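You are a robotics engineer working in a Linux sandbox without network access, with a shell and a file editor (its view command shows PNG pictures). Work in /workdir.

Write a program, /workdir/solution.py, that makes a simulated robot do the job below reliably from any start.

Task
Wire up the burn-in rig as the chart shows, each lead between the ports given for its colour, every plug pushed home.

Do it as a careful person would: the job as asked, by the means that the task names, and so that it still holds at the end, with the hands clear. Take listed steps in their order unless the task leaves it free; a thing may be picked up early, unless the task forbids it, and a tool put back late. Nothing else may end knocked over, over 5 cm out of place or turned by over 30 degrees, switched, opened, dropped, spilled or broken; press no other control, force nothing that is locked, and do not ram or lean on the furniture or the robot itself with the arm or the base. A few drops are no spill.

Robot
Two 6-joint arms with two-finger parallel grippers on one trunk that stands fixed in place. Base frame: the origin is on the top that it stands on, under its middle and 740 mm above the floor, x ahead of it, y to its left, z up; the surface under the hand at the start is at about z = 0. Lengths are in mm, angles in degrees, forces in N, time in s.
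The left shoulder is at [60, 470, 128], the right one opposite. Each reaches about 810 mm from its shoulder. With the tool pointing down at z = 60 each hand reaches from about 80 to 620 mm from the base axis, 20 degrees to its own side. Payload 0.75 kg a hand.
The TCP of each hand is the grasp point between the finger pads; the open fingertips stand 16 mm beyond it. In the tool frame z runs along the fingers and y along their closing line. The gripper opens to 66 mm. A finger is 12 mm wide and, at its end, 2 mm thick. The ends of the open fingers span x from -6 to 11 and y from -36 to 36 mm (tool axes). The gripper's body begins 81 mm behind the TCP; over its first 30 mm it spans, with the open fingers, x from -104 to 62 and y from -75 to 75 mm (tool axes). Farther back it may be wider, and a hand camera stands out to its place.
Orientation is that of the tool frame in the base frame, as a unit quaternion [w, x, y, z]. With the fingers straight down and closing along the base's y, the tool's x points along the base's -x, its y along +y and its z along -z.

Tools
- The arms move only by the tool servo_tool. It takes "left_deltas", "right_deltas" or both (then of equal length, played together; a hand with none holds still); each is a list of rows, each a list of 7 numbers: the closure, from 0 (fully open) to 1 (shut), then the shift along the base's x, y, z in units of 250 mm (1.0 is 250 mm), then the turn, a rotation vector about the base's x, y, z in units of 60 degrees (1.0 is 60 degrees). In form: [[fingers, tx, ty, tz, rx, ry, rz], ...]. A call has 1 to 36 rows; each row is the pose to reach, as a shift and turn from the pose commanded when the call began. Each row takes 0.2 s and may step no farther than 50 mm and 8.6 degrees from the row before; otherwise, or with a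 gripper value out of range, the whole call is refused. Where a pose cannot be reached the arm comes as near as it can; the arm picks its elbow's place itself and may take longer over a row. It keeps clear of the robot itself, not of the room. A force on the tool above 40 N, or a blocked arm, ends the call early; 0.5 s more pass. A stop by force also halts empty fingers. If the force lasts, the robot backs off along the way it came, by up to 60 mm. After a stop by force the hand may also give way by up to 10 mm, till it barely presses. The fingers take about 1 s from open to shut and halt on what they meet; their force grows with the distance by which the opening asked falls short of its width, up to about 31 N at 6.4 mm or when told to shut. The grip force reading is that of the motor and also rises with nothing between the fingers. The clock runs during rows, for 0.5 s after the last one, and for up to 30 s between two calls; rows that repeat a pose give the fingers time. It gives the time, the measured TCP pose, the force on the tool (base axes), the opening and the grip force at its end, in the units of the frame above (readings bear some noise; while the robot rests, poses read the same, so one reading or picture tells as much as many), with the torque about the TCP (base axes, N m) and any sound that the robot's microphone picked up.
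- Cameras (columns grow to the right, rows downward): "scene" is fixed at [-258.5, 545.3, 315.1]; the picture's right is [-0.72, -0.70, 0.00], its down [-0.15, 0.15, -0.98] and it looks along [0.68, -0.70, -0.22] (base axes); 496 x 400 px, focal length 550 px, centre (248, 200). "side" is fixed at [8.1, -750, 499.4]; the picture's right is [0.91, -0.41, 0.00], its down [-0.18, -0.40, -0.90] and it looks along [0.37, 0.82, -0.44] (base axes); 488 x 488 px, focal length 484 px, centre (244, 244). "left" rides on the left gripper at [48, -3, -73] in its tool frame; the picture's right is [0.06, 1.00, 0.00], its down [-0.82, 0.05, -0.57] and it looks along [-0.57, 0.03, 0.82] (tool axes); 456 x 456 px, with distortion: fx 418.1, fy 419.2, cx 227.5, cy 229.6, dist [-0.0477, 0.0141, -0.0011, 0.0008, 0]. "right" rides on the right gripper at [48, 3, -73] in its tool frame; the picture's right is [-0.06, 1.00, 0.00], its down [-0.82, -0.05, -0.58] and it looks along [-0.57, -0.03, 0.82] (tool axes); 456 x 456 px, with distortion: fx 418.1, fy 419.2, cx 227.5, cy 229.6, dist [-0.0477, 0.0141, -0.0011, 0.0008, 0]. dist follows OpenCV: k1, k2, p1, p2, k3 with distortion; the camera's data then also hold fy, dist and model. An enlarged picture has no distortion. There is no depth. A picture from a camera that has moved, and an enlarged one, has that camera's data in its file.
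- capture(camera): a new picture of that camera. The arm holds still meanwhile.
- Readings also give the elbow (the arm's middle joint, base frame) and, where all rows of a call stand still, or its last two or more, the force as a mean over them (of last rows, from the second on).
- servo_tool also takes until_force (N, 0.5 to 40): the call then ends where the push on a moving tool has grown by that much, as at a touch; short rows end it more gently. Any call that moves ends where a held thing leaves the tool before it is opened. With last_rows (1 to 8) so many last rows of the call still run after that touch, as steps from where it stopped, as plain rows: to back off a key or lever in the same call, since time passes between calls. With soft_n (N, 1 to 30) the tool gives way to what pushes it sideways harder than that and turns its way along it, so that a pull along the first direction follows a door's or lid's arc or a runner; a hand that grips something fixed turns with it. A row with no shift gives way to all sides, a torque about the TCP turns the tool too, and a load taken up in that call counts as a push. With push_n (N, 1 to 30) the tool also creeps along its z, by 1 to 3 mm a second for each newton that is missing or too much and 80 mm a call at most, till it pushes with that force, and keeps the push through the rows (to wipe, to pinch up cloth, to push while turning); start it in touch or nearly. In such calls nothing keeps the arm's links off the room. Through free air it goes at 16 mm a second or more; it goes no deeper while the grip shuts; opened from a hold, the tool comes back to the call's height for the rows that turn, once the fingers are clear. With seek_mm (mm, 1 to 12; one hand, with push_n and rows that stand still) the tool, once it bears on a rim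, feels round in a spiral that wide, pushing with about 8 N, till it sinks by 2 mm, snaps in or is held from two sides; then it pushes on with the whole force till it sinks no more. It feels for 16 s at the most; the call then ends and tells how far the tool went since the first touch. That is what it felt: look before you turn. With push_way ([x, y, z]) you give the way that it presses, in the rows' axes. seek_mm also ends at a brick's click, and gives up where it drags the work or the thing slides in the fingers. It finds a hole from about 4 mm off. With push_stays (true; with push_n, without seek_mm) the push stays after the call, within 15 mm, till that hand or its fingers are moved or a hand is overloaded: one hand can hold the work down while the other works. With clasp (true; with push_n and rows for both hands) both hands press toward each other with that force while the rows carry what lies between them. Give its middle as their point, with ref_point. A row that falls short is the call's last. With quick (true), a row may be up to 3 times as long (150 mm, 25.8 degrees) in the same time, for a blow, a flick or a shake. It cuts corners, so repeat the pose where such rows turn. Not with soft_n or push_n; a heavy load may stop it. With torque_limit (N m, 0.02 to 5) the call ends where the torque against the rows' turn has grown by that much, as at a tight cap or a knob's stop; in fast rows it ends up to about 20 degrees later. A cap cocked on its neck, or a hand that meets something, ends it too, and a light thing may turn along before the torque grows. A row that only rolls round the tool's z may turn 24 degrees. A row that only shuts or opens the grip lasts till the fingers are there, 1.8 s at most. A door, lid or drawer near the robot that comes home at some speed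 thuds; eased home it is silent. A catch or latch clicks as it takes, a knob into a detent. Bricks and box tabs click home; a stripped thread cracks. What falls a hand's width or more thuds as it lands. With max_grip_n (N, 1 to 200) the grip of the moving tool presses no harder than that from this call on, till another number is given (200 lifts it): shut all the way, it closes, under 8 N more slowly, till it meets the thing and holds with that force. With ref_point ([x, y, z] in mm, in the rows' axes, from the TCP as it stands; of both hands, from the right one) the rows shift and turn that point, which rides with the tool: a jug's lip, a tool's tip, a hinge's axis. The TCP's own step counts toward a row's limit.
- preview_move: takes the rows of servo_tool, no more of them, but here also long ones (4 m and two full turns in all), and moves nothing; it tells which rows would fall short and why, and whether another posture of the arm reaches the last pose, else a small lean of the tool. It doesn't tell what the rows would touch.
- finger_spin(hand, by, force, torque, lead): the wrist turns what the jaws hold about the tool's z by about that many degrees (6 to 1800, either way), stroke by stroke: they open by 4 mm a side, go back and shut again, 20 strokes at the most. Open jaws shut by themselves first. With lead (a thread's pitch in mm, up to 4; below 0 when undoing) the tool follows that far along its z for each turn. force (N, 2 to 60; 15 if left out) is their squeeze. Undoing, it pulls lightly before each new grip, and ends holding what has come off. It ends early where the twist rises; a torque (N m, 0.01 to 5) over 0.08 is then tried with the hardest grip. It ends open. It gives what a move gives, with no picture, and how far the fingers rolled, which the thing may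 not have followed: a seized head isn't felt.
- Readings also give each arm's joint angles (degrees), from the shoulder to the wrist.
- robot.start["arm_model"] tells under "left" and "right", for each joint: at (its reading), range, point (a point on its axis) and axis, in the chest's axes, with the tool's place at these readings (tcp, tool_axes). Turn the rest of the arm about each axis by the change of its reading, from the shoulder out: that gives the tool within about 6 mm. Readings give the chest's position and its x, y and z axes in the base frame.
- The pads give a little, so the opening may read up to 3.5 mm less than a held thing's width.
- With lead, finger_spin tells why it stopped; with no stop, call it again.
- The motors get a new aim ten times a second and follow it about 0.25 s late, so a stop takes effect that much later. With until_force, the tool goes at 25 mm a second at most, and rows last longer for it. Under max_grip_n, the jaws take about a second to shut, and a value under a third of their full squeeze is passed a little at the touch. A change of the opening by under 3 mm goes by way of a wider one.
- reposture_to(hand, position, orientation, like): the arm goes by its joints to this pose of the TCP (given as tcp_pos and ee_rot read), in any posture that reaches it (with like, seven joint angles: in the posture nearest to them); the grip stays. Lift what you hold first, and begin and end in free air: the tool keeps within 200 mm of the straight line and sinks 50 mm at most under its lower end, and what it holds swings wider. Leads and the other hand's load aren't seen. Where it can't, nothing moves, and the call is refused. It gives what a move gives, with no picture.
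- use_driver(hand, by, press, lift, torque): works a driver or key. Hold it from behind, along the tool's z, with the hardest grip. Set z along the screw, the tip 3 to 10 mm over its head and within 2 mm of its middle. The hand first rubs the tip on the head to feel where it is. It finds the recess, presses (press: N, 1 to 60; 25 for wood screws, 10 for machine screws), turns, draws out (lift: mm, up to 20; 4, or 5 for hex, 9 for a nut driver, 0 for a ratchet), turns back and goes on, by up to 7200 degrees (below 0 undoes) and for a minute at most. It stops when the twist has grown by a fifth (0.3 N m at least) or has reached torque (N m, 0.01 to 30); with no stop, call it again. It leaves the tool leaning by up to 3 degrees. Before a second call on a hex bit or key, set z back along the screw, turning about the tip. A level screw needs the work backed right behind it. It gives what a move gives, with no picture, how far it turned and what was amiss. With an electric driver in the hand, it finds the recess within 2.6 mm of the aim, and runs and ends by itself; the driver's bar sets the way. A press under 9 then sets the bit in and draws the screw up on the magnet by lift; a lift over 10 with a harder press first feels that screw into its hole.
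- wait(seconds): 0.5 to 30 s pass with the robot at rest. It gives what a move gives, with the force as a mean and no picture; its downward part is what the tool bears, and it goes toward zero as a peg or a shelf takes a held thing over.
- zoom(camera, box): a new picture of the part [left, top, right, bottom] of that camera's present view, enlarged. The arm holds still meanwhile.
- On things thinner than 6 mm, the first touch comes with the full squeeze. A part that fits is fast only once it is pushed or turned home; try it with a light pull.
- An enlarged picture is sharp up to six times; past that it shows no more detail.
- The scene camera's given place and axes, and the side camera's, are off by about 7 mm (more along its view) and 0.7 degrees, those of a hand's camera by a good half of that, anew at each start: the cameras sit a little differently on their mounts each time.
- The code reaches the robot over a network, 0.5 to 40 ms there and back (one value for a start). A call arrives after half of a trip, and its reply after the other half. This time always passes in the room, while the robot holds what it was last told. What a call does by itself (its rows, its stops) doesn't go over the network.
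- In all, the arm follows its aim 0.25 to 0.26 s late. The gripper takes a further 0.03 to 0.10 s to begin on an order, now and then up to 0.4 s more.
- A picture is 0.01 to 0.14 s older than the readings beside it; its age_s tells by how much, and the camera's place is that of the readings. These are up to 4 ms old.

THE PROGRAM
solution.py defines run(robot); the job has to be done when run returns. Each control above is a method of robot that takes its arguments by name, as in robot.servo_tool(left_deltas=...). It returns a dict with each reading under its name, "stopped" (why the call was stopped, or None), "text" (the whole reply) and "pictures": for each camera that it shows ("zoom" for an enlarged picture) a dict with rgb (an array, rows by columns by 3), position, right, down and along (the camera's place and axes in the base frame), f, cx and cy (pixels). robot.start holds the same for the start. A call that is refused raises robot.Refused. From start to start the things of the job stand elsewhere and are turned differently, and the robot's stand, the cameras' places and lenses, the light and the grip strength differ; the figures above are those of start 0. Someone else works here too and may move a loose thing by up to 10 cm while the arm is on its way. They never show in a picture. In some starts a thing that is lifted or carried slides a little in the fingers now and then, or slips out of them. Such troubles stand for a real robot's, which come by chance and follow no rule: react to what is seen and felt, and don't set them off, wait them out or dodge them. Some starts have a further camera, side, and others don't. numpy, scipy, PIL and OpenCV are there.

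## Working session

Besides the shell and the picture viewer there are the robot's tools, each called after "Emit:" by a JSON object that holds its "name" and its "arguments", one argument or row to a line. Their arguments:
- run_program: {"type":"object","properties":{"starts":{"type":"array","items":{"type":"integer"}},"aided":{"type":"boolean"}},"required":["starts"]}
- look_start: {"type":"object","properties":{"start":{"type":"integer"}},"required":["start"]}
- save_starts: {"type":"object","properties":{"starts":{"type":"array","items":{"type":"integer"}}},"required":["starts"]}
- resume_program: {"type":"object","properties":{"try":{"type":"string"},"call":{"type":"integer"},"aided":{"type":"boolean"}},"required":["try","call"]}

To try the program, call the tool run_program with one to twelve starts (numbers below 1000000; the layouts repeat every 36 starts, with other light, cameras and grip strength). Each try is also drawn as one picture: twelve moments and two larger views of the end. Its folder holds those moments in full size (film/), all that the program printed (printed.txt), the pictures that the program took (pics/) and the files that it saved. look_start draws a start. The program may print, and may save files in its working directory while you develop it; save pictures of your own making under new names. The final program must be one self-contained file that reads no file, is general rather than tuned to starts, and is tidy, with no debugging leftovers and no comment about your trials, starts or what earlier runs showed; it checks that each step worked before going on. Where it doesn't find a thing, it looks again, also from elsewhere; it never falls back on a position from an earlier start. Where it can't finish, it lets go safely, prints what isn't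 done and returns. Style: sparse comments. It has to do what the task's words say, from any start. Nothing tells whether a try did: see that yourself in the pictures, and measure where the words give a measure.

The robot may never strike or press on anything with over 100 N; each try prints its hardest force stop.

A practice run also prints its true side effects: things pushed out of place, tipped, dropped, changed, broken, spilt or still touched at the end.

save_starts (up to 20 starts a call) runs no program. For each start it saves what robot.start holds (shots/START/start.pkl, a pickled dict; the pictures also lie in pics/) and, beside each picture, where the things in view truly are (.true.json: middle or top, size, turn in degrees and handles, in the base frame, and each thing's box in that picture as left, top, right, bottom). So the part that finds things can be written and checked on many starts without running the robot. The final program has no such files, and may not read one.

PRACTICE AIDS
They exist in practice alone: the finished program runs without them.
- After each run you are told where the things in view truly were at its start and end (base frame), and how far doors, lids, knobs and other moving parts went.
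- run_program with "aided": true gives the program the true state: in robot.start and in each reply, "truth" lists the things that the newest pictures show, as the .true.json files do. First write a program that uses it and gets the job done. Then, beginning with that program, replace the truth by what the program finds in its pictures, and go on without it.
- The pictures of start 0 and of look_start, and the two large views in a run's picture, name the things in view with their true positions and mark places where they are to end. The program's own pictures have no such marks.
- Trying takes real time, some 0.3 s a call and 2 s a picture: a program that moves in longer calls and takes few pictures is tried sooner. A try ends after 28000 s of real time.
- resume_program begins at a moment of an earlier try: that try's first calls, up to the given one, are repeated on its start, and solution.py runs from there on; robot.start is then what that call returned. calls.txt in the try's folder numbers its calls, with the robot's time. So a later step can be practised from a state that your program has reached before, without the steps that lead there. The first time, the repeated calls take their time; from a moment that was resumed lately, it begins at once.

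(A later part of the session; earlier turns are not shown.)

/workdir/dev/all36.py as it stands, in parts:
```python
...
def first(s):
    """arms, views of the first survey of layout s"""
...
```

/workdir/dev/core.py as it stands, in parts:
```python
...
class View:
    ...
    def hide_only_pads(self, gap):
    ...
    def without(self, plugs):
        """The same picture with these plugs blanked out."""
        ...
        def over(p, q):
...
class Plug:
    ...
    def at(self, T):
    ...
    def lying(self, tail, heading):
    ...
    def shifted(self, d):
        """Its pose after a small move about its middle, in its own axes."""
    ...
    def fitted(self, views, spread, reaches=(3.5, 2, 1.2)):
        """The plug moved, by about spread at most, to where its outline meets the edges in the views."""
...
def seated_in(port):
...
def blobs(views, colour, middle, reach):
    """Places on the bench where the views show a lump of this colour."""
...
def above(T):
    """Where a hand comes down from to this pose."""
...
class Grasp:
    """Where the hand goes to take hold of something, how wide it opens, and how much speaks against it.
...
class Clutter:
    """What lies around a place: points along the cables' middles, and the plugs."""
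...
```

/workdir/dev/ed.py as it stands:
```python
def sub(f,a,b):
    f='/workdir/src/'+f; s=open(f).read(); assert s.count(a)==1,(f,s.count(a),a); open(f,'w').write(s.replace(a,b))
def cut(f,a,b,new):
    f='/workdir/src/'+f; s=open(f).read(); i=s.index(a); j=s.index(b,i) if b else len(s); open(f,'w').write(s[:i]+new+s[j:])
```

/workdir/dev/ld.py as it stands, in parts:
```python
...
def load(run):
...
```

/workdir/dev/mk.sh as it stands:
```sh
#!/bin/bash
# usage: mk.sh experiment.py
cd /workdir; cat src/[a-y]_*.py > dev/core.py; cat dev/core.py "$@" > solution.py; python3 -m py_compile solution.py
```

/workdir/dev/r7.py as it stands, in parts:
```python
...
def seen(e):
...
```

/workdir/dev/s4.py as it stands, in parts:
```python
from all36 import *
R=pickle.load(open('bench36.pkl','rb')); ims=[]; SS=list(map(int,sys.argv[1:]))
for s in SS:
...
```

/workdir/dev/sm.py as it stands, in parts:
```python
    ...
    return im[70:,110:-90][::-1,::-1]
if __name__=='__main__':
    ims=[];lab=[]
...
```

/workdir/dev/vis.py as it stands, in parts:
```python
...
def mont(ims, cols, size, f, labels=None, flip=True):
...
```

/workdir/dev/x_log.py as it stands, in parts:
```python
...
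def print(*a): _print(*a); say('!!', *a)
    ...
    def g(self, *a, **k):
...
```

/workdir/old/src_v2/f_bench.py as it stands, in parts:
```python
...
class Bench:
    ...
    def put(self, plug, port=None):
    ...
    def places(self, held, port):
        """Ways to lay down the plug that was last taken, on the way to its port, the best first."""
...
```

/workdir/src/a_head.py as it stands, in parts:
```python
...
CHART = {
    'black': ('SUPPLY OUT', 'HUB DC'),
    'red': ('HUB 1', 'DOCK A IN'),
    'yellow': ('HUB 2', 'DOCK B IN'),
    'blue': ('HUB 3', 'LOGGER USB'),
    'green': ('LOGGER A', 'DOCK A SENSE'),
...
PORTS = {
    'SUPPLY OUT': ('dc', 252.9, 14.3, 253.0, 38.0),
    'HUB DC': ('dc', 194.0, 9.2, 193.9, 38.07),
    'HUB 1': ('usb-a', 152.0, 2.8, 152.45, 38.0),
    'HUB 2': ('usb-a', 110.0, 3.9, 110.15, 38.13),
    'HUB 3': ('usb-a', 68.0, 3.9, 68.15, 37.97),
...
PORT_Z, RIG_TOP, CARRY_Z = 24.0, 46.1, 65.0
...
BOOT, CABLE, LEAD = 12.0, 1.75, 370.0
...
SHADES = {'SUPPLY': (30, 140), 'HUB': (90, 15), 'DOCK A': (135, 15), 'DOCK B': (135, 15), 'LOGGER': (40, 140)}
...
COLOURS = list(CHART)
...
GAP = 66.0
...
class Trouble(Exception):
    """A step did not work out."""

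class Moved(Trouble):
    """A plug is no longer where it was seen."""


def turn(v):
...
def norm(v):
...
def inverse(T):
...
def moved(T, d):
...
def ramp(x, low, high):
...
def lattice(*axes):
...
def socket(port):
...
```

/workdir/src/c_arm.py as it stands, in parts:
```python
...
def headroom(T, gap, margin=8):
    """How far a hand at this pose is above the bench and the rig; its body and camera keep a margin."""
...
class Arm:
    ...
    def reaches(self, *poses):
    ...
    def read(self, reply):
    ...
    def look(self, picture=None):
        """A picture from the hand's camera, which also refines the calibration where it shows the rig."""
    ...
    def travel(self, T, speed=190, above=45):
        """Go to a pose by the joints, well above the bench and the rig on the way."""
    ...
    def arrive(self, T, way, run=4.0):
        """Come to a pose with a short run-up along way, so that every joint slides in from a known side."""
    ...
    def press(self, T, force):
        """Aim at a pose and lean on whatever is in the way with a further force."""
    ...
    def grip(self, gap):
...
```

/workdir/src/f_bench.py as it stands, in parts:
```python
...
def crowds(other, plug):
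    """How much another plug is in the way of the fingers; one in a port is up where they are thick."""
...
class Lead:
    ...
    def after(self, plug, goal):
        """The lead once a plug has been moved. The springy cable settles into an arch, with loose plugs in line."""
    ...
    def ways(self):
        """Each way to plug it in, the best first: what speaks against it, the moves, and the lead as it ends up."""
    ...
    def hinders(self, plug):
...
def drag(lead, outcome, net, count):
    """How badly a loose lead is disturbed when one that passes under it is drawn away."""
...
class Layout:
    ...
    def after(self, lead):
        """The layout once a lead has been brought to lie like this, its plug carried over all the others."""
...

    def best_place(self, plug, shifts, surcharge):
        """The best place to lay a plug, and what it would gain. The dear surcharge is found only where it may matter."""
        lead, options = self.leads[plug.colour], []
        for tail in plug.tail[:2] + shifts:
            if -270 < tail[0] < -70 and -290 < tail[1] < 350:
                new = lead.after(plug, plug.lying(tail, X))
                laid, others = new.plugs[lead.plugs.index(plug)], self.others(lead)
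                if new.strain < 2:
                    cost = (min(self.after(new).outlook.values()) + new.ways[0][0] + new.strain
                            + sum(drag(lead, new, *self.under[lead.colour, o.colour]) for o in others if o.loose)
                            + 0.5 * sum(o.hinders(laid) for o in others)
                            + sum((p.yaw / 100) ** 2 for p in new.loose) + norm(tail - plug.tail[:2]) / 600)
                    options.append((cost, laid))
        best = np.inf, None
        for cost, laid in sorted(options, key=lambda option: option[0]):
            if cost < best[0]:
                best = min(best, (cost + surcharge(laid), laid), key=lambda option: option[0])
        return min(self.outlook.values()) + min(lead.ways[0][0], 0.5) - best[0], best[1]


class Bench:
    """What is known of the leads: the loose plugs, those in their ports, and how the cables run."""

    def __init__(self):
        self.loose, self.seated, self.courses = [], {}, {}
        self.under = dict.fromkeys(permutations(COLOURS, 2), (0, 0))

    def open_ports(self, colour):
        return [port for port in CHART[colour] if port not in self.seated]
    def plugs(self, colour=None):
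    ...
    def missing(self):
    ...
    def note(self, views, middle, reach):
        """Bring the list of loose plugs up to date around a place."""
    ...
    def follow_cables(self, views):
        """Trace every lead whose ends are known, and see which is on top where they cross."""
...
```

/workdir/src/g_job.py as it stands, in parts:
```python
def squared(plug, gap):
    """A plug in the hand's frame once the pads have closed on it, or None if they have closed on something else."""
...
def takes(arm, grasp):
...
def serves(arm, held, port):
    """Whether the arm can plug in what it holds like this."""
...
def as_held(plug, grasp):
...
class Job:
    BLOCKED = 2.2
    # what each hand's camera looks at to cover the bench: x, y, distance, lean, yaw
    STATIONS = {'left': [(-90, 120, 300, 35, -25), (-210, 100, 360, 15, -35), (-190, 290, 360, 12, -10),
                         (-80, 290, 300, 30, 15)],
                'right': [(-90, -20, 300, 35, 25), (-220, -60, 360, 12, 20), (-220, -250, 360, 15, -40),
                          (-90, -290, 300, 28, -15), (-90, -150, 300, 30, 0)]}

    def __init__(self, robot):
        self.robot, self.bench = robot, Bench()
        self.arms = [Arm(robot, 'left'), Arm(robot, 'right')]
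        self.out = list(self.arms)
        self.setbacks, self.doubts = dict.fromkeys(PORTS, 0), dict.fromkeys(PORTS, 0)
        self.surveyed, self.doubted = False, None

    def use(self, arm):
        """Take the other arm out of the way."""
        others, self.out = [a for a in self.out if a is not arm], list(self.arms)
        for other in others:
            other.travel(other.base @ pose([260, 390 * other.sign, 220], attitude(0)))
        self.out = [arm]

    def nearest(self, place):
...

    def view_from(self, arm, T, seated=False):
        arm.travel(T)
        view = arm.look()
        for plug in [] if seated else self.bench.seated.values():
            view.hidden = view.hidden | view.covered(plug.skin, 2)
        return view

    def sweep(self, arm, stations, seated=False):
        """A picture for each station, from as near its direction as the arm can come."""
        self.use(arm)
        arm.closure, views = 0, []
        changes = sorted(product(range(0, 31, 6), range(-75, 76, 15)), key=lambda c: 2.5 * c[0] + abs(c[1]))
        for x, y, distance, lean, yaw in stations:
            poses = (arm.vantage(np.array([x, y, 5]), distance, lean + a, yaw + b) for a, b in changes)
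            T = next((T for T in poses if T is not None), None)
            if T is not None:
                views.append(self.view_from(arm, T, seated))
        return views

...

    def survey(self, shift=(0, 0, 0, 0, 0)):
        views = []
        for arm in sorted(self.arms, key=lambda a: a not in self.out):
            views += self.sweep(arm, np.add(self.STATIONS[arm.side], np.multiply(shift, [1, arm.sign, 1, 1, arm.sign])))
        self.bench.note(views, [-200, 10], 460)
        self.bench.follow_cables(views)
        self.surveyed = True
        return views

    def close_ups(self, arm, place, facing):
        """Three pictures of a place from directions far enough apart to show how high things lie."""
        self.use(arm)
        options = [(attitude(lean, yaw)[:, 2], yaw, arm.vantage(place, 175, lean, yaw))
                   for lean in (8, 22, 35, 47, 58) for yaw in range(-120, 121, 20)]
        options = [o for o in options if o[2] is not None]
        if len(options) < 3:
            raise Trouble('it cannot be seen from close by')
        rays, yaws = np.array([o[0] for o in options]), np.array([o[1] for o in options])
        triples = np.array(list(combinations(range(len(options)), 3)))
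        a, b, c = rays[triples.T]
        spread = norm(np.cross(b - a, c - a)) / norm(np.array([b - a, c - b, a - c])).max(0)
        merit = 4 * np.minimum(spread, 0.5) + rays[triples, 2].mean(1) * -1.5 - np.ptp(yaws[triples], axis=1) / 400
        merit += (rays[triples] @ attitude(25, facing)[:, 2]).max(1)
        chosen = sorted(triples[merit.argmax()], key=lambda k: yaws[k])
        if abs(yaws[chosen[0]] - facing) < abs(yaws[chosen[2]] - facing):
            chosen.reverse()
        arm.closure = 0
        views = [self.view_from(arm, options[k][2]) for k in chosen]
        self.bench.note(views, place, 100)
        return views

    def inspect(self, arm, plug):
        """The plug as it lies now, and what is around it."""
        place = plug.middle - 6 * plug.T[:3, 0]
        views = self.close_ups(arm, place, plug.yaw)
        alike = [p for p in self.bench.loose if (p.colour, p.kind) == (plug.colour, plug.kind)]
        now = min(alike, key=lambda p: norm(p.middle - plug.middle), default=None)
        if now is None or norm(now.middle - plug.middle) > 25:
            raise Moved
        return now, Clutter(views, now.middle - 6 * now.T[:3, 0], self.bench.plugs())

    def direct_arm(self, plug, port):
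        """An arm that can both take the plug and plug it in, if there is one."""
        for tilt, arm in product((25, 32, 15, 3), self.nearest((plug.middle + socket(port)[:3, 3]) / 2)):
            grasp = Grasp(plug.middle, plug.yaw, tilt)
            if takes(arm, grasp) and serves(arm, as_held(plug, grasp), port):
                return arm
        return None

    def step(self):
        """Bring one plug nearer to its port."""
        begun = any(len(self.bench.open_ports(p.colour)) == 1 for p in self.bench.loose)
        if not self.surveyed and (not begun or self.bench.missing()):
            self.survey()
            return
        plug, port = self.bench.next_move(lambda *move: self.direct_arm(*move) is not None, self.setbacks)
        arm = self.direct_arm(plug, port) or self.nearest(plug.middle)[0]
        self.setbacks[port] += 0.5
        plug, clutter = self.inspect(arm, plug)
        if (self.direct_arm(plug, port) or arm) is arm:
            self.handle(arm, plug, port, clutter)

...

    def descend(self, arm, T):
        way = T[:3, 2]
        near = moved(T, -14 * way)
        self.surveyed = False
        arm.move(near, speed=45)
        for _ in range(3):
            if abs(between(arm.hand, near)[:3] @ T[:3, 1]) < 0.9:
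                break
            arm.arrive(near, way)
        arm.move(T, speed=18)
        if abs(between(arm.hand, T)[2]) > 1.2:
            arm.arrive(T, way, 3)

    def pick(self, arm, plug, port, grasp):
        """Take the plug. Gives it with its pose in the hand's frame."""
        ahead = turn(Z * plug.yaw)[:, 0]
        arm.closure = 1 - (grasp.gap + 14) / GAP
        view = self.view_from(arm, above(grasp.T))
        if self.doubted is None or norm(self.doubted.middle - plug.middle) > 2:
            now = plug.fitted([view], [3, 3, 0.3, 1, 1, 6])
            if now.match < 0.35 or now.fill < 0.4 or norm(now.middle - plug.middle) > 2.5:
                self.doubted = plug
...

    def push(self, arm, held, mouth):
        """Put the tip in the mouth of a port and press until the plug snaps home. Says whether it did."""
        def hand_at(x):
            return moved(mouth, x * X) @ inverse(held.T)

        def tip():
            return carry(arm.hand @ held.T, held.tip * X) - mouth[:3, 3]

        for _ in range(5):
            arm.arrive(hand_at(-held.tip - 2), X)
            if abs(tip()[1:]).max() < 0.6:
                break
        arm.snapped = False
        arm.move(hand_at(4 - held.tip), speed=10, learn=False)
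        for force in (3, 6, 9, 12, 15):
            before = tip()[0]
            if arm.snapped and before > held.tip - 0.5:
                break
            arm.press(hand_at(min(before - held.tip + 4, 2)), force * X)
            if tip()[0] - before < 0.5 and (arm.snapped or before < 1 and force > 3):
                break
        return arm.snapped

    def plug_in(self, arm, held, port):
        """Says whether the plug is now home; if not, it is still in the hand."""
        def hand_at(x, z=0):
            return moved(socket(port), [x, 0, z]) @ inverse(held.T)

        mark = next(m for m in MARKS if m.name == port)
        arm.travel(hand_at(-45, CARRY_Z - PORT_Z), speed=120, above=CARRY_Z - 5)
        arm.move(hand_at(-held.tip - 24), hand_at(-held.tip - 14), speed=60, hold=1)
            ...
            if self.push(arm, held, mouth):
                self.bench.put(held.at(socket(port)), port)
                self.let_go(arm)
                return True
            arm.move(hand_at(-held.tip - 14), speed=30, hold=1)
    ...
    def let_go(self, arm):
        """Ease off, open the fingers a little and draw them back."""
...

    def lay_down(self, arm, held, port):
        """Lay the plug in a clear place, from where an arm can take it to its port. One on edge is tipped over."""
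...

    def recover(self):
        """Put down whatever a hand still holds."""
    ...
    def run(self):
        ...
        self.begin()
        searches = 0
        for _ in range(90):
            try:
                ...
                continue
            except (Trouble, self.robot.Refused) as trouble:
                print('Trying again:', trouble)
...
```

View /workdir/v/sv.png

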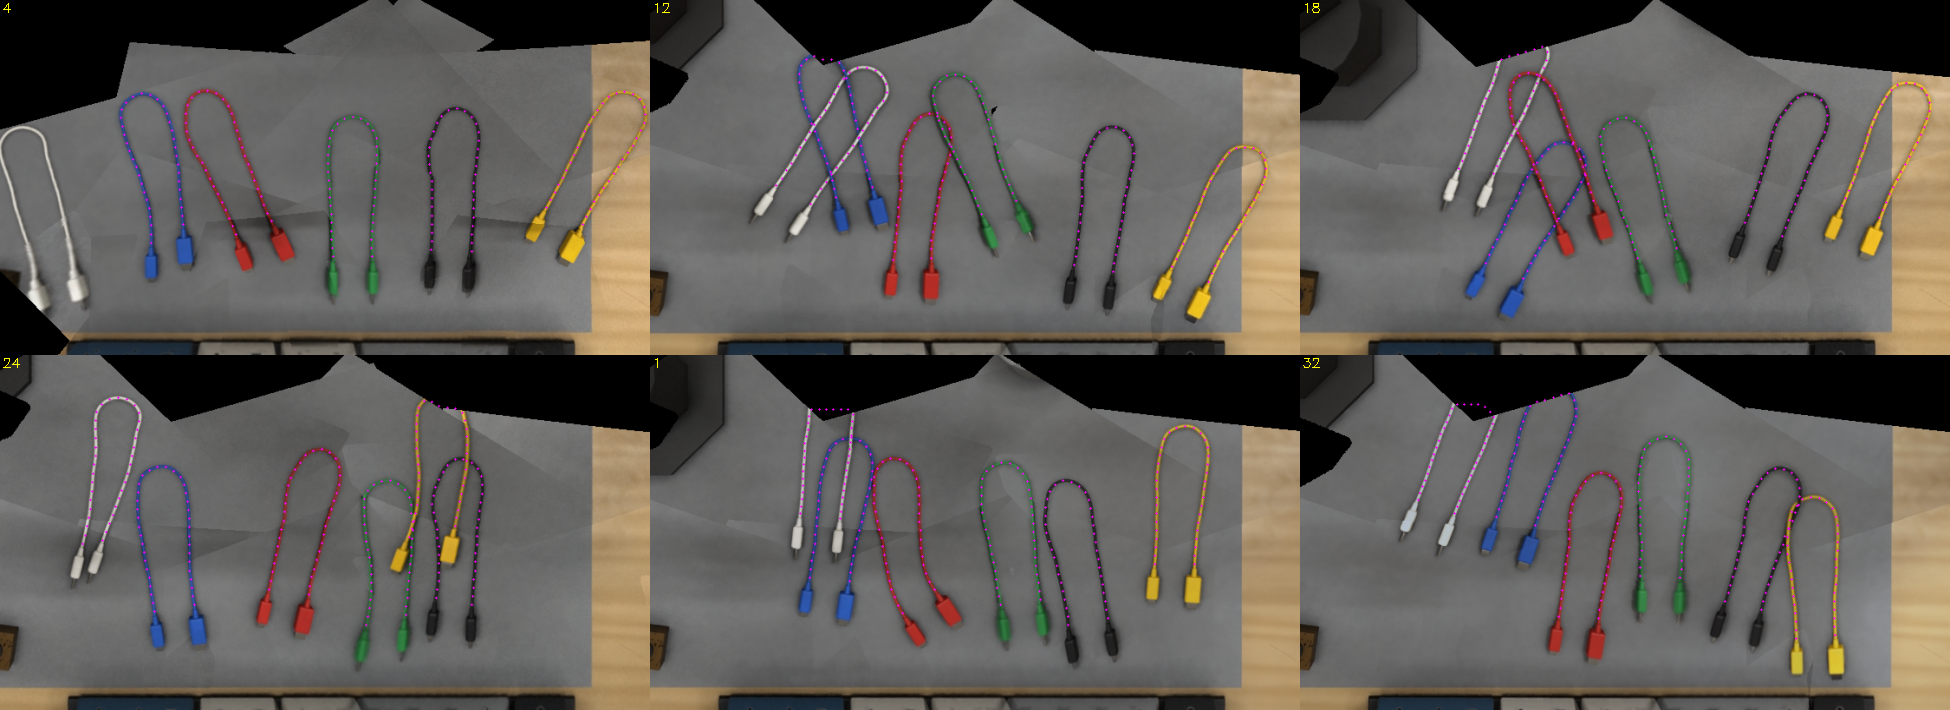

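```bash
cd /workdir/dev; python3 - <<'E'
from ed import *
f='f_bench.py'
cut(f,"    def best_place(","class Bench:",'''    def places(self, plug, shifts):
        """Ways to lay a plug elsewhere, the best first: what speaks against it, how much it eases the job, the plug."""
        lead, found = self.leads[plug.colour], []
        others = self.others(lead)
        for tail in plug.tail[:2] + shifts.reshape(-1, 2):
            new = lead.after(plug, plug.lying(tail, X))
            laid = new.plugs[lead.plugs.index(plug)]
            if -250 < laid.middle[0] < -45 and -300 < laid.middle[1] < 350 and new.strain < 3:
                mess = (min(self.after(new).outlook.values()) + new.strain + 0.5 * sum(o.hinders(laid) for o in others)
                        + sum(drag(lead, new, *self.under[lead.colour, o.colour]) for o in others if o.loose)
                        + sum((p.yaw / 100) ** 2 for p in new.loose) + norm(tail - plug.tail[:2]) / 600)
                ease = min(self.outlook.values()) - mess - max(new.ways[0][0] - lead.ways[0][0], 0)
                found.append((mess + new.ways[0][0], ease, laid))
        return sorted(found, key=lambda place: place[0])


''')
f='g_job.py'
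cut(f,"    BLOCKED = 2.2","    # what each hand",'''    BLOCKED = 2.2
    # shifts of a plug: to nudge it clear, to park it out of another lead's way, to bring it within reach of an arm
    NUDGES = lattice((-25, 0, 20), (-40, -25, 25, 40))
    PARKS = lattice((-35, 0, 30, 60), np.arange(-120, 121, 15))
    RELAYS = lattice(np.arange(-130, 181, 22), np.arange(-300, 301, 15))
''')
cut(f,"        self.setbacks, self.doubts =","    def use(",'''        self.tries, self.doubts = dict.fromkeys(PORTS, 0), dict.fromkeys(PORTS, 0)
        self.surveyed, self.doubted, self.searches, self.pressed = False, None, 0, []

''')
cut(f,"    def view_from(","    def sweep(",'''    def view_from(self, arm, T, seated=False):
        arm.travel(T)
        return arm.look().without([] if seated else self.bench.seated.values())

''')
cut(f,"    def survey(","    def close_ups(",'''    def survey(self):
        """Look the bench over. A missing plug is sought at each lump of its colour, and next time from elsewhere."""
        bench, views = self.bench, []
        shift = np.array([(0, 0, 0, 0, 0), (45, -40, -50, 20, 15), (-70, 70, 40, -8, -20)][self.searches % 3])
        for arm in sorted(self.arms, key=lambda a: a not in self.out):
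            views += self.sweep(arm, self.STATIONS[arm.side] + shift * [1, arm.sign, 1, 1, arm.sign])
        bench.note(views, [-200, 10], 460)
        for colour in bench.missing():
            for place in blobs([view.without(bench.loose) for view in views], colour, [-200, 10], 460)[:2 + self.searches]:
                if colour in bench.missing():
                    with suppress(Unseen):
                        self.close_ups(self.nearest(place)[0], place, (0, 60, -60)[self.searches % 3])
        bench.follow_cables(views)
        self.surveyed, self.searches = True, self.searches + 1 if bench.missing() else 0
        return views

''')
sub(f,"raise Trouble('it cannot be seen from close by')","raise Unseen")
cut(f,"    def step(","    def descend(",'''    def handy(self, plug, port):
        """Whether one arm could take a plug from here to its port, even if it came to lie a little differently."""
        return all(self.direct_arm(plug.at(moved(plug.T, [6, y, 0, 0, 0, -y])), port) for y in (-10, 10))

    def plan(self):
        """The plug to move next, its port, and the shifts to choose from if it is only to be laid elsewhere."""
        layout = self.bench.layout()
        outlook = {lead: cost + 2 * len(lead.loose) + 0.5 * max(sum(map(self.tries.get, CHART[lead.colour])) - 8, 0)
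                   for lead, cost in layout.outlook.items()}
        lead, best = min(outlook, key=outlook.get), (0.6, None)
        if len(lead.loose) == 2 and layout.outlook[lead] > 1.2:
            for plug, port in (move for other in outlook for move in other.ways[0][1]):
                for _, ease, laid in layout.places(plug, self.PARKS)[:5]:
                    ease -= 0.5 * self.tries[port]
                    if ease > best[0]:
                        ease -= 0.7 * (self.handy(plug, port) and not self.handy(laid, port))
                        best = max(best, (ease, (plug, port, self.PARKS)), key=lambda offer: offer[0])
        if best[1]:
            return best[1]
        _, moves, _ = min(lead.ways, key=lambda way: way[0] + 0.6 * sum(not self.direct_arm(*move) for move in way[1]))
        plug, port = moves[0]
        taut = any(norm(p.tail - seated_in(port).tail) > LEAD - 20 for p in lead.loose if p is not plug)
        return plug, port, self.RELAYS if taut and not self.tries[port] else None

    def step(self):
        """Bring one plug nearer to its port."""
        plug, port, shifts = self.plan()
        self.tries[port] += 1
        arm = self.direct_arm(plug, port) or self.nearest(plug.middle)[0]
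        plug, clutter = self.inspect(arm, plug)
        if (self.direct_arm(plug, port) or arm) is not arm and not self.direct_arm(plug, port, [arm]):
            arm = self.direct_arm(plug, port)
            plug, clutter = self.inspect(arm, plug)
        grasps = self.grasps(arm, plug, port, clutter)
        grasp = next((g for g in grasps if g.firm), None)
        if grasp is None or grasp.harm + self.doubts[port] > self.BLOCKED:
            grasp, shifts = min(grasps, key=lambda g: g.cost + g.firm * max(self.doubts[port], 0)), self.NUDGES
            self.doubts[port] = min(self.doubts[port], 0) - 0.8
        held = self.pick(arm, plug, port, grasp, shifts is not self.NUDGES)
        if shifts is None and serves(arm, held, port) and self.plug_in(arm, held, port):
            self.bench.move(plug, seated_in(port))
            self.let_go(arm)
            self.surveyed = bool(self.bench.open_ports(plug.colour))
        else:
            self.lay_down(arm, plug, held, port, self.RELAYS if shifts is None else shifts)

    def grasps(self, arm, plug, port, clutter):
        """The grasps that this arm can make, the best first. Those from which it can plug in count as better."""
        tried, found = set(), []
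        for grasp in clutter.grasps(plug):
            kind, entry = (grasp.yaw, grasp.tilt, grasp.firm), moved(grasp.T, grasp.run * turn(Z * plug.yaw)[:, 0])
            if kind not in tried and min(headroom(T, grasp.gap, 3) for T in (entry, grasp.T)) > -1:
                tried.add(kind)
                if takes(arm, grasp):
                    found.append(grasp)
        if not found:
            raise Trouble(f'there is no way to get at the {plug.colour} plug')
        return sorted(found, key=lambda g: g.cost + 1.5 * (not serves(arm, as_held(plug, g), port)))

''')
sub(f,'''    def direct_arm(self, plug, port):''','''    def direct_arm(self, plug, port, arms=None):''')
sub(f,"product((25, 32, 15, 3), self.nearest(","product((25, 32, 15, 3), arms or self.nearest(")
cut(f,"    def pick(","    def push(",'''    def close_on(self, arm, plug, grasp):
        """Bring the fingers down around the plug, if it is still there, and shut them."""
        arm.closure = 1 - (grasp.gap + 14) / GAP
        view = self.view_from(arm, above(grasp.T), seated=True)
        if self.doubted is None or norm(self.doubted.middle - plug.middle) > 2:
            now = plug.fitted([view], [3, 3, 0.3, 1, 1, 6])
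            if now.match < 0.3 or norm((now.middle - plug.middle) @ plug.T[:3, :3] / [5, 2.5, 5]) > 1:
                self.doubted = plug
                raise Unseen
        arm.closure = 1 - grasp.gap / GAP
        entry = moved(grasp.T, grasp.run * turn(Z * plug.yaw)[:, 0])
        if grasp.run:
            arm.move(above(entry), speed=80)
        self.descend(arm, entry)
        if grasp.run:
            arm.move(grasp.T, speed=20)
        arm.grip(0)

    def pick(self, arm, plug, port, grasp, firmly):
        """Take the plug. Gives it with its pose in the hand's frame."""
        self.close_on(arm, plug, grasp)
        held = plug.at(inverse(arm.hand) @ plug.T)
        if firmly:
            if arm.gap > plug.height and not squared(held, arm.gap):
                # a cable is caught too: take hold above it
                arm.grip(grasp.gap)
                arm.arrive(moved(grasp.T, 3.5 * Z), Z, 2)
                arm.grip(0)
            held = squared(plug.at(inverse(arm.hand) @ plug.T), arm.gap)
            self.doubts[port] = 0 if held else max(self.doubts[port], 0) + 1.2
        if not held or arm.gap < 0.5:
            raise Trouble(f'the fingers closed to {arm.gap} mm on the {plug.colour} plug')
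        ahead = turn(Z * plug.yaw)[:, 0]
        clear = moved(arm.hand, -grasp.back * ahead + 1.5 * Z if grasp.back else -6 * ahead + 8 * Z)
        arm.move(clear, moved(clear, (28 if firmly else 4) * Z), speed=50)
        return held

    def in_hand(self, arm, held):
        """Look where the plug now sits in the fingers, and correct held by that. Gives the picture, or None if unsure."""
        if arm.gap < 6:
            raise Trouble(f'the {held.colour} plug slipped out of the fingers')
        view = arm.look()
        view.hide_only_pads(arm.gap)
        fits = []
        for pitch, slide in product((0, -14, 14), (0, -3, 3)):
            guess = held.at(view.hand @ held.shifted(np.array([slide, 0, slide, 0, pitch, 0])))
            fits.append(guess.fitted([view], [1.5, 0.5, 1.5, 1, 6, 1], (3, 1.5, 0.8)))
            if fits[0].match > 0.65:
                break
        plug = max(fits, key=lambda p: p.match + 0.25 * (p is fits[0]))
        if plug.match < 0.45:
            return None
        held.T = inverse(view.hand) @ plug.T
        return view

''')
cut(f,"        arm.snapped = False","    def plug_in(",'''        arm.heard.discard('snap')
        arm.move(hand_at(4 - held.tip), speed=10, learn=False)
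        for force in (3, 6, 9, 12, 15):
            before = tip()[0]
            if 'snap' in arm.heard and before > held.tip - 0.5:
                break
            arm.press(hand_at(min(before - held.tip + 4, 2)), force * X)
            if tip()[0] - before < 0.5 and ('snap' in arm.heard or before < 1 and force > 3):
                break
        return 'snap' in arm.heard

''')
sub(f,'''                self.bench.put(held.at(socket(port)), port)
                self.let_go(arm)
''','')
cut(f,"    def lay_down(","    def recover(",'''    def lay_down(self, arm, plug, held, port, shifts):
        """Lay the plug in a clear place, if possible one from where an arm can take it to its port."""
        def hand_for(laid):
            # a plug on edge is tipped over, one way or the other
            rolls = (0,) if abs(held.T[1, 1]) > 0.7 else (54, 126)[::(-1) ** self.tries[port]]
            poses = (laid.shifted(np.array([0, 0, 0, roll, 0, 0])) @ inverse(held.T) for roll in rolls)
            poses = (moved(T, Z * max(1.5, 1.5 - headroom(T, arm.gap + 9))) for T in poses)
            return next((T for T in poses if T[2, 3] < 35 and arm.reaches(T, moved(T, CARRY_Z * Z))), None)

        best, goal = np.inf, None
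        for cost, _, laid in self.bench.layout().places(plug, shifts):
            if cost < best and hand_for(laid) is not None:
                cost += 0 if self.handy(laid, port) else 0.7 if shifts is self.PARKS else 4
                if cost < best:
                    best, goal = cost, laid
        if goal is None:
            raise Trouble(f'there is no place to lay the {plug.colour} plug')
        T = hand_for(goal)
        arm.travel(moved(T, (CARRY_Z - 5) * Z), speed=120, above=CARRY_Z - 5)
        arm.move(moved(T, 13 * Z), speed=90)
        arm.move(T, speed=30)
        self.bench.move(plug, goal)
        self.let_go(arm)

    def nudge(self, arm, plug, held):
        """Draw the plug a little way aside, low over the bench, so that it comes free of what lies on or against it."""
        layout, now = self.bench.layout(), held.at(arm.hand @ held.T)
        lead = layout.leads[plug.colour]

        def cost(shift):
            laid = now.at(moved(now.T, shift))
            ends = [p for p in lead.plugs if p is not plug]
            return (sum(other.hinders(laid) for other in layout.others(lead)) + crowds(ends[0], laid) + norm(shift) / 100
                    + lead.after(plug, laid).strain + 9 * ramp(laid.middle[0], -70, -20) + self.chance.random() / 3)

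        for shift in sorted(self.NUDGES, key=cost):
            T = moved(arm.hand, shift)
            down = moved(T, Z * min(0, plug.height / 2 + 2 - now.middle[2]))
            if headroom(down, arm.gap + 9) > 0 and arm.reaches(down, above(down)):
                arm.move(T, down, speed=35)
                self.bench.move(plug, held.at(down @ held.T))
                break
        self.let_go(arm)

    def check(self):
        """Look at all the ports, and press in any plug that stands out a little. Says whether all were home."""
        bench, pressed = self.bench, len(self.pressed)
        for box in list(SHADES)[::1 if self.arms[0] in self.out else -1]:
            ports = [port for port in PORTS if port.startswith(box)]
            for pair in (ports[k:k + 2] for k in range(0, len(ports), 2)):
                y = np.mean([PORTS[port][1] for port in pair])
                arm = self.nearest([0, y, 0])[0]
                views = self.sweep(arm, [(-25, y, 190, 15, -30 * arm.sign), (-15, y, 190, 42, 10 * arm.sign)], seated=True)
                for port in pair:
                    self.check_port(arm, port, views)
        return len(bench.seated) == len(PORTS) and pressed == len(self.pressed)

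    def check_port(self, arm, port, views):
        bench, home = self.bench, seated_in(port)
        plug = home.fitted(views, [2, 0.1, 0.1, 3, 3, 6])
        if plug.match < 0.6 or plug.fill < 0.5 or plug.T[0, 3] < -3.5 or norm(plug.tail[1:] - home.tail[1:]) > 8:
            if bench.seated.pop(port, None):
                bench.loose.append(plug)
                self.surveyed = False
            return
        bench.loose = [p for p in bench.loose if p.colour != plug.colour or norm(p.middle - plug.middle) > 9]
        others = [p for p in bench.plugs() if p.port != port]
        if port not in bench.seated or plug.T[0, 3] < -1 - self.pressed.count(port):
            grasps = self.grasps(arm, plug, port, Clutter(views, plug.middle, [*others, plug]))
            grasp = next((g for g in grasps if g.firm), None)
            if grasp is None:
                raise Trouble(f'there is no way to get at the plug in {port}')
            self.pressed.append(port)
            self.doubted = plug
            self.close_on(arm, plug, grasp)
            goal = moved(arm.hand, -plug.T[0, 3] * X)
            for force in (5, 9, 12):
                arm.press(goal, force * X)
            self.let_go(arm)
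        bench.seated[port] = home

''')
sub(f,'''        else:
            self.lay_down(arm, plug, held, port, self.RELAYS if shifts is None else shifts)''','''        elif shifts is self.NUDGES:
            self.nudge(arm, plug, held)
        else:
            self.lay_down(arm, plug, held, port, self.RELAYS if shifts is None else shifts)''')
sub(f,"NUDGES = lattice((-25, 0, 20), (-40, -25, 25, 40))","NUDGES = lattice((-25, 0, 20), (-40, -25, 25, 40), [0]).reshape(-1, 3)")
cut(f,"        searches = 0\n","            except (Trouble, self.robot.Refused) as trouble:",'''        for _ in range(120):
            try:
                if any('pop' in arm.heard for arm in self.arms):
                    for arm in self.arms:
                        arm.heard.clear()
                    self.check()
                elif len(self.bench.seated) == len(PORTS):
                    if self.check():
                        return True
                elif not self.surveyed:
                    self.survey()
                elif self.bench.loose:
                    self.step()
                elif self.searches < 9:
                    self.check()
                    self.surveyed = False
                else:
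                    break
            except Unseen:
                self.surveyed = False
''')
s=open('/workdir/src/'+f).read().replace("raise Moved","raise Unseen"); open('/workdir/src/'+f,'w').write(s)
sub('a_head.py','''class Moved(Trouble):
    """A plug is no longer where it was seen."""''','''class Unseen(Trouble):
    """A plug is not to be seen where it should be."""''')
E
./mk.sh; cat > s5.py <<'E'
from sm import *
from multiprocessing import Pool
R=pickle.load(open('bench36.pkl','rb'))
def px(P): return np.c_[390+P[:,1],-P[:,0]].astype(np.int32)
def draw(B):
    im=np.full((380,780,3),128,np.uint8)
    for o,cc in B.courses.items(): cv2.polylines(im,[px(cc)],False,RGB[o],2,cv2.LINE_AA)
    for p in B.plugs(): cv2.polylines(im,[px(np.array([p.spine[0],p.spine[-1]]))],False,RGB[p.colour],11)
    return im[::-1]
def one(s):
    arms,B=R[s]; J=Job.__new__(Job); J.arms,J.bench,J.tries=arms,B,dict.fromkeys(PORTS,0); seq=[]; t=time.time(); ims=[draw(B)]
    seq.append('%.1f:'%min(B.layout().outlook.values()))
    for a in arms: a.travel=a.move=lambda *a,**k:None; a.gap=12
    J.let_go=lambda a:None
    while B.loose and len(seq)<32:
        plug,port,shifts=J.plan(); J.tries[port]+=1; arm=J.direct_arm(plug,port); L=B.layout(); lead=L.leads[plug.colour]
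        h=sum(o.hinders(plug) for o in L.others(lead))
        if arm and shifts is None: st=lead.after(plug,seated_in(port)).strain; B.move(plug,seated_in(port)); w=plug.colour[:3]+('!%.1f'%st)*bool(st>.6)
        else:
            arm=arm or J.nearest(plug.middle)[0]; g=next((g for g in (Grasp(plug.middle,plug.yaw,t) for t in (25,15,32,3)) if takes(arm,g)),None)
            if g is None: seq.append('NOGRASP'); break
            J.lay_down(arm,plug,as_held(plug,g),port,J.RELAYS if shifts is None else shifts)
            new=B.layout().leads[plug.colour].plugs[lead.plugs.index(plug)]; ims.append(draw(B))
            w=f"{'P' if shifts is J.PARKS else 'R'}-{plug.colour[:3]}({new.middle[0]:.0f},{new.middle[1]:.0f},{new.yaw:.0f})"
        dr=sum(drag(lead,B.layout().leads[plug.colour],*L.under[lead.colour,o.colour]) for o in L.others(lead) if o.loose)
        seq.append(w+('[h%.1f]'%h)*bool(h>.6)+('[d%.1f]'%dr)*bool(dr>.5))
    links=[a[:3]+b[:3] for a,b in combinations(COLOURS,2) if B.under[a,b][0] and B.under[b,a][0]]
    print(s,*seq,'|',*links,f'{time.time()-t:.0f}s',flush=True); return ims
if __name__=='__main__':
    ims=sum(Pool(2).map(one,list(map(int,sys.argv[1:])),1),[]); mont(ims[:30],5,(390,190),'sv',['']*30)
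E
time OMP_NUM_THREADS=1 python3 s5.py 0 2 3 10 23 30
```

```text
multiprocessing.pool.RemoteTraceback: 
"""
Traceback (most recent call last):
  File "/workdir/dev/s5.py", line 16, in one
    plug,port,shifts=J.plan(); J.tries[port]+=1; arm=J.direct_arm(plug,port); L=B.layout(); lead=L.leads[plug.colour]
                     ~~~~~~^^
  File "/workdir/dev/core.py", line 1432, in plan
    for _, ease, laid in layout.places(plug, self.PARKS)[:5]:
                         ~~~~~~~~~~~~~^^^^^^^^^^^^^^^^^^
  File "/workdir/dev/core.py", line 1192, in places
    new = lead.after(plug, plug.lying(tail, X))
  File "/workdir/dev/core.py", line 1110, in after
    tails, k = np.array([p.tail[:2] for p in plugs]), plugs.index(goal)
                                                      ~~~~~~~~~~~^^^^^^
ValueError: <core.Plug object at 0x7fd4b470fc50> is not in list
"""

The above exception was the direct cause of the following exception:

Traceback (most recent call last):
  File "/workdir/dev/s5.py", line 30, in <module>
    ims=sum(Pool(2).map(one,list(map(int,sys.argv[1:])),1),[]); mont(ims[:30],5,(390,190),'sv',['']*30)
            ~~~~~~~~~~~^^^^^^^^^^^^^^^^^^^^^^^^^^^^^^^^^^^
ValueError: <core.Plug object at 0x7fd4b470fc50> is not in list

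real	0m2.434s
user	0m3.785s
sys	0m0.138s
```

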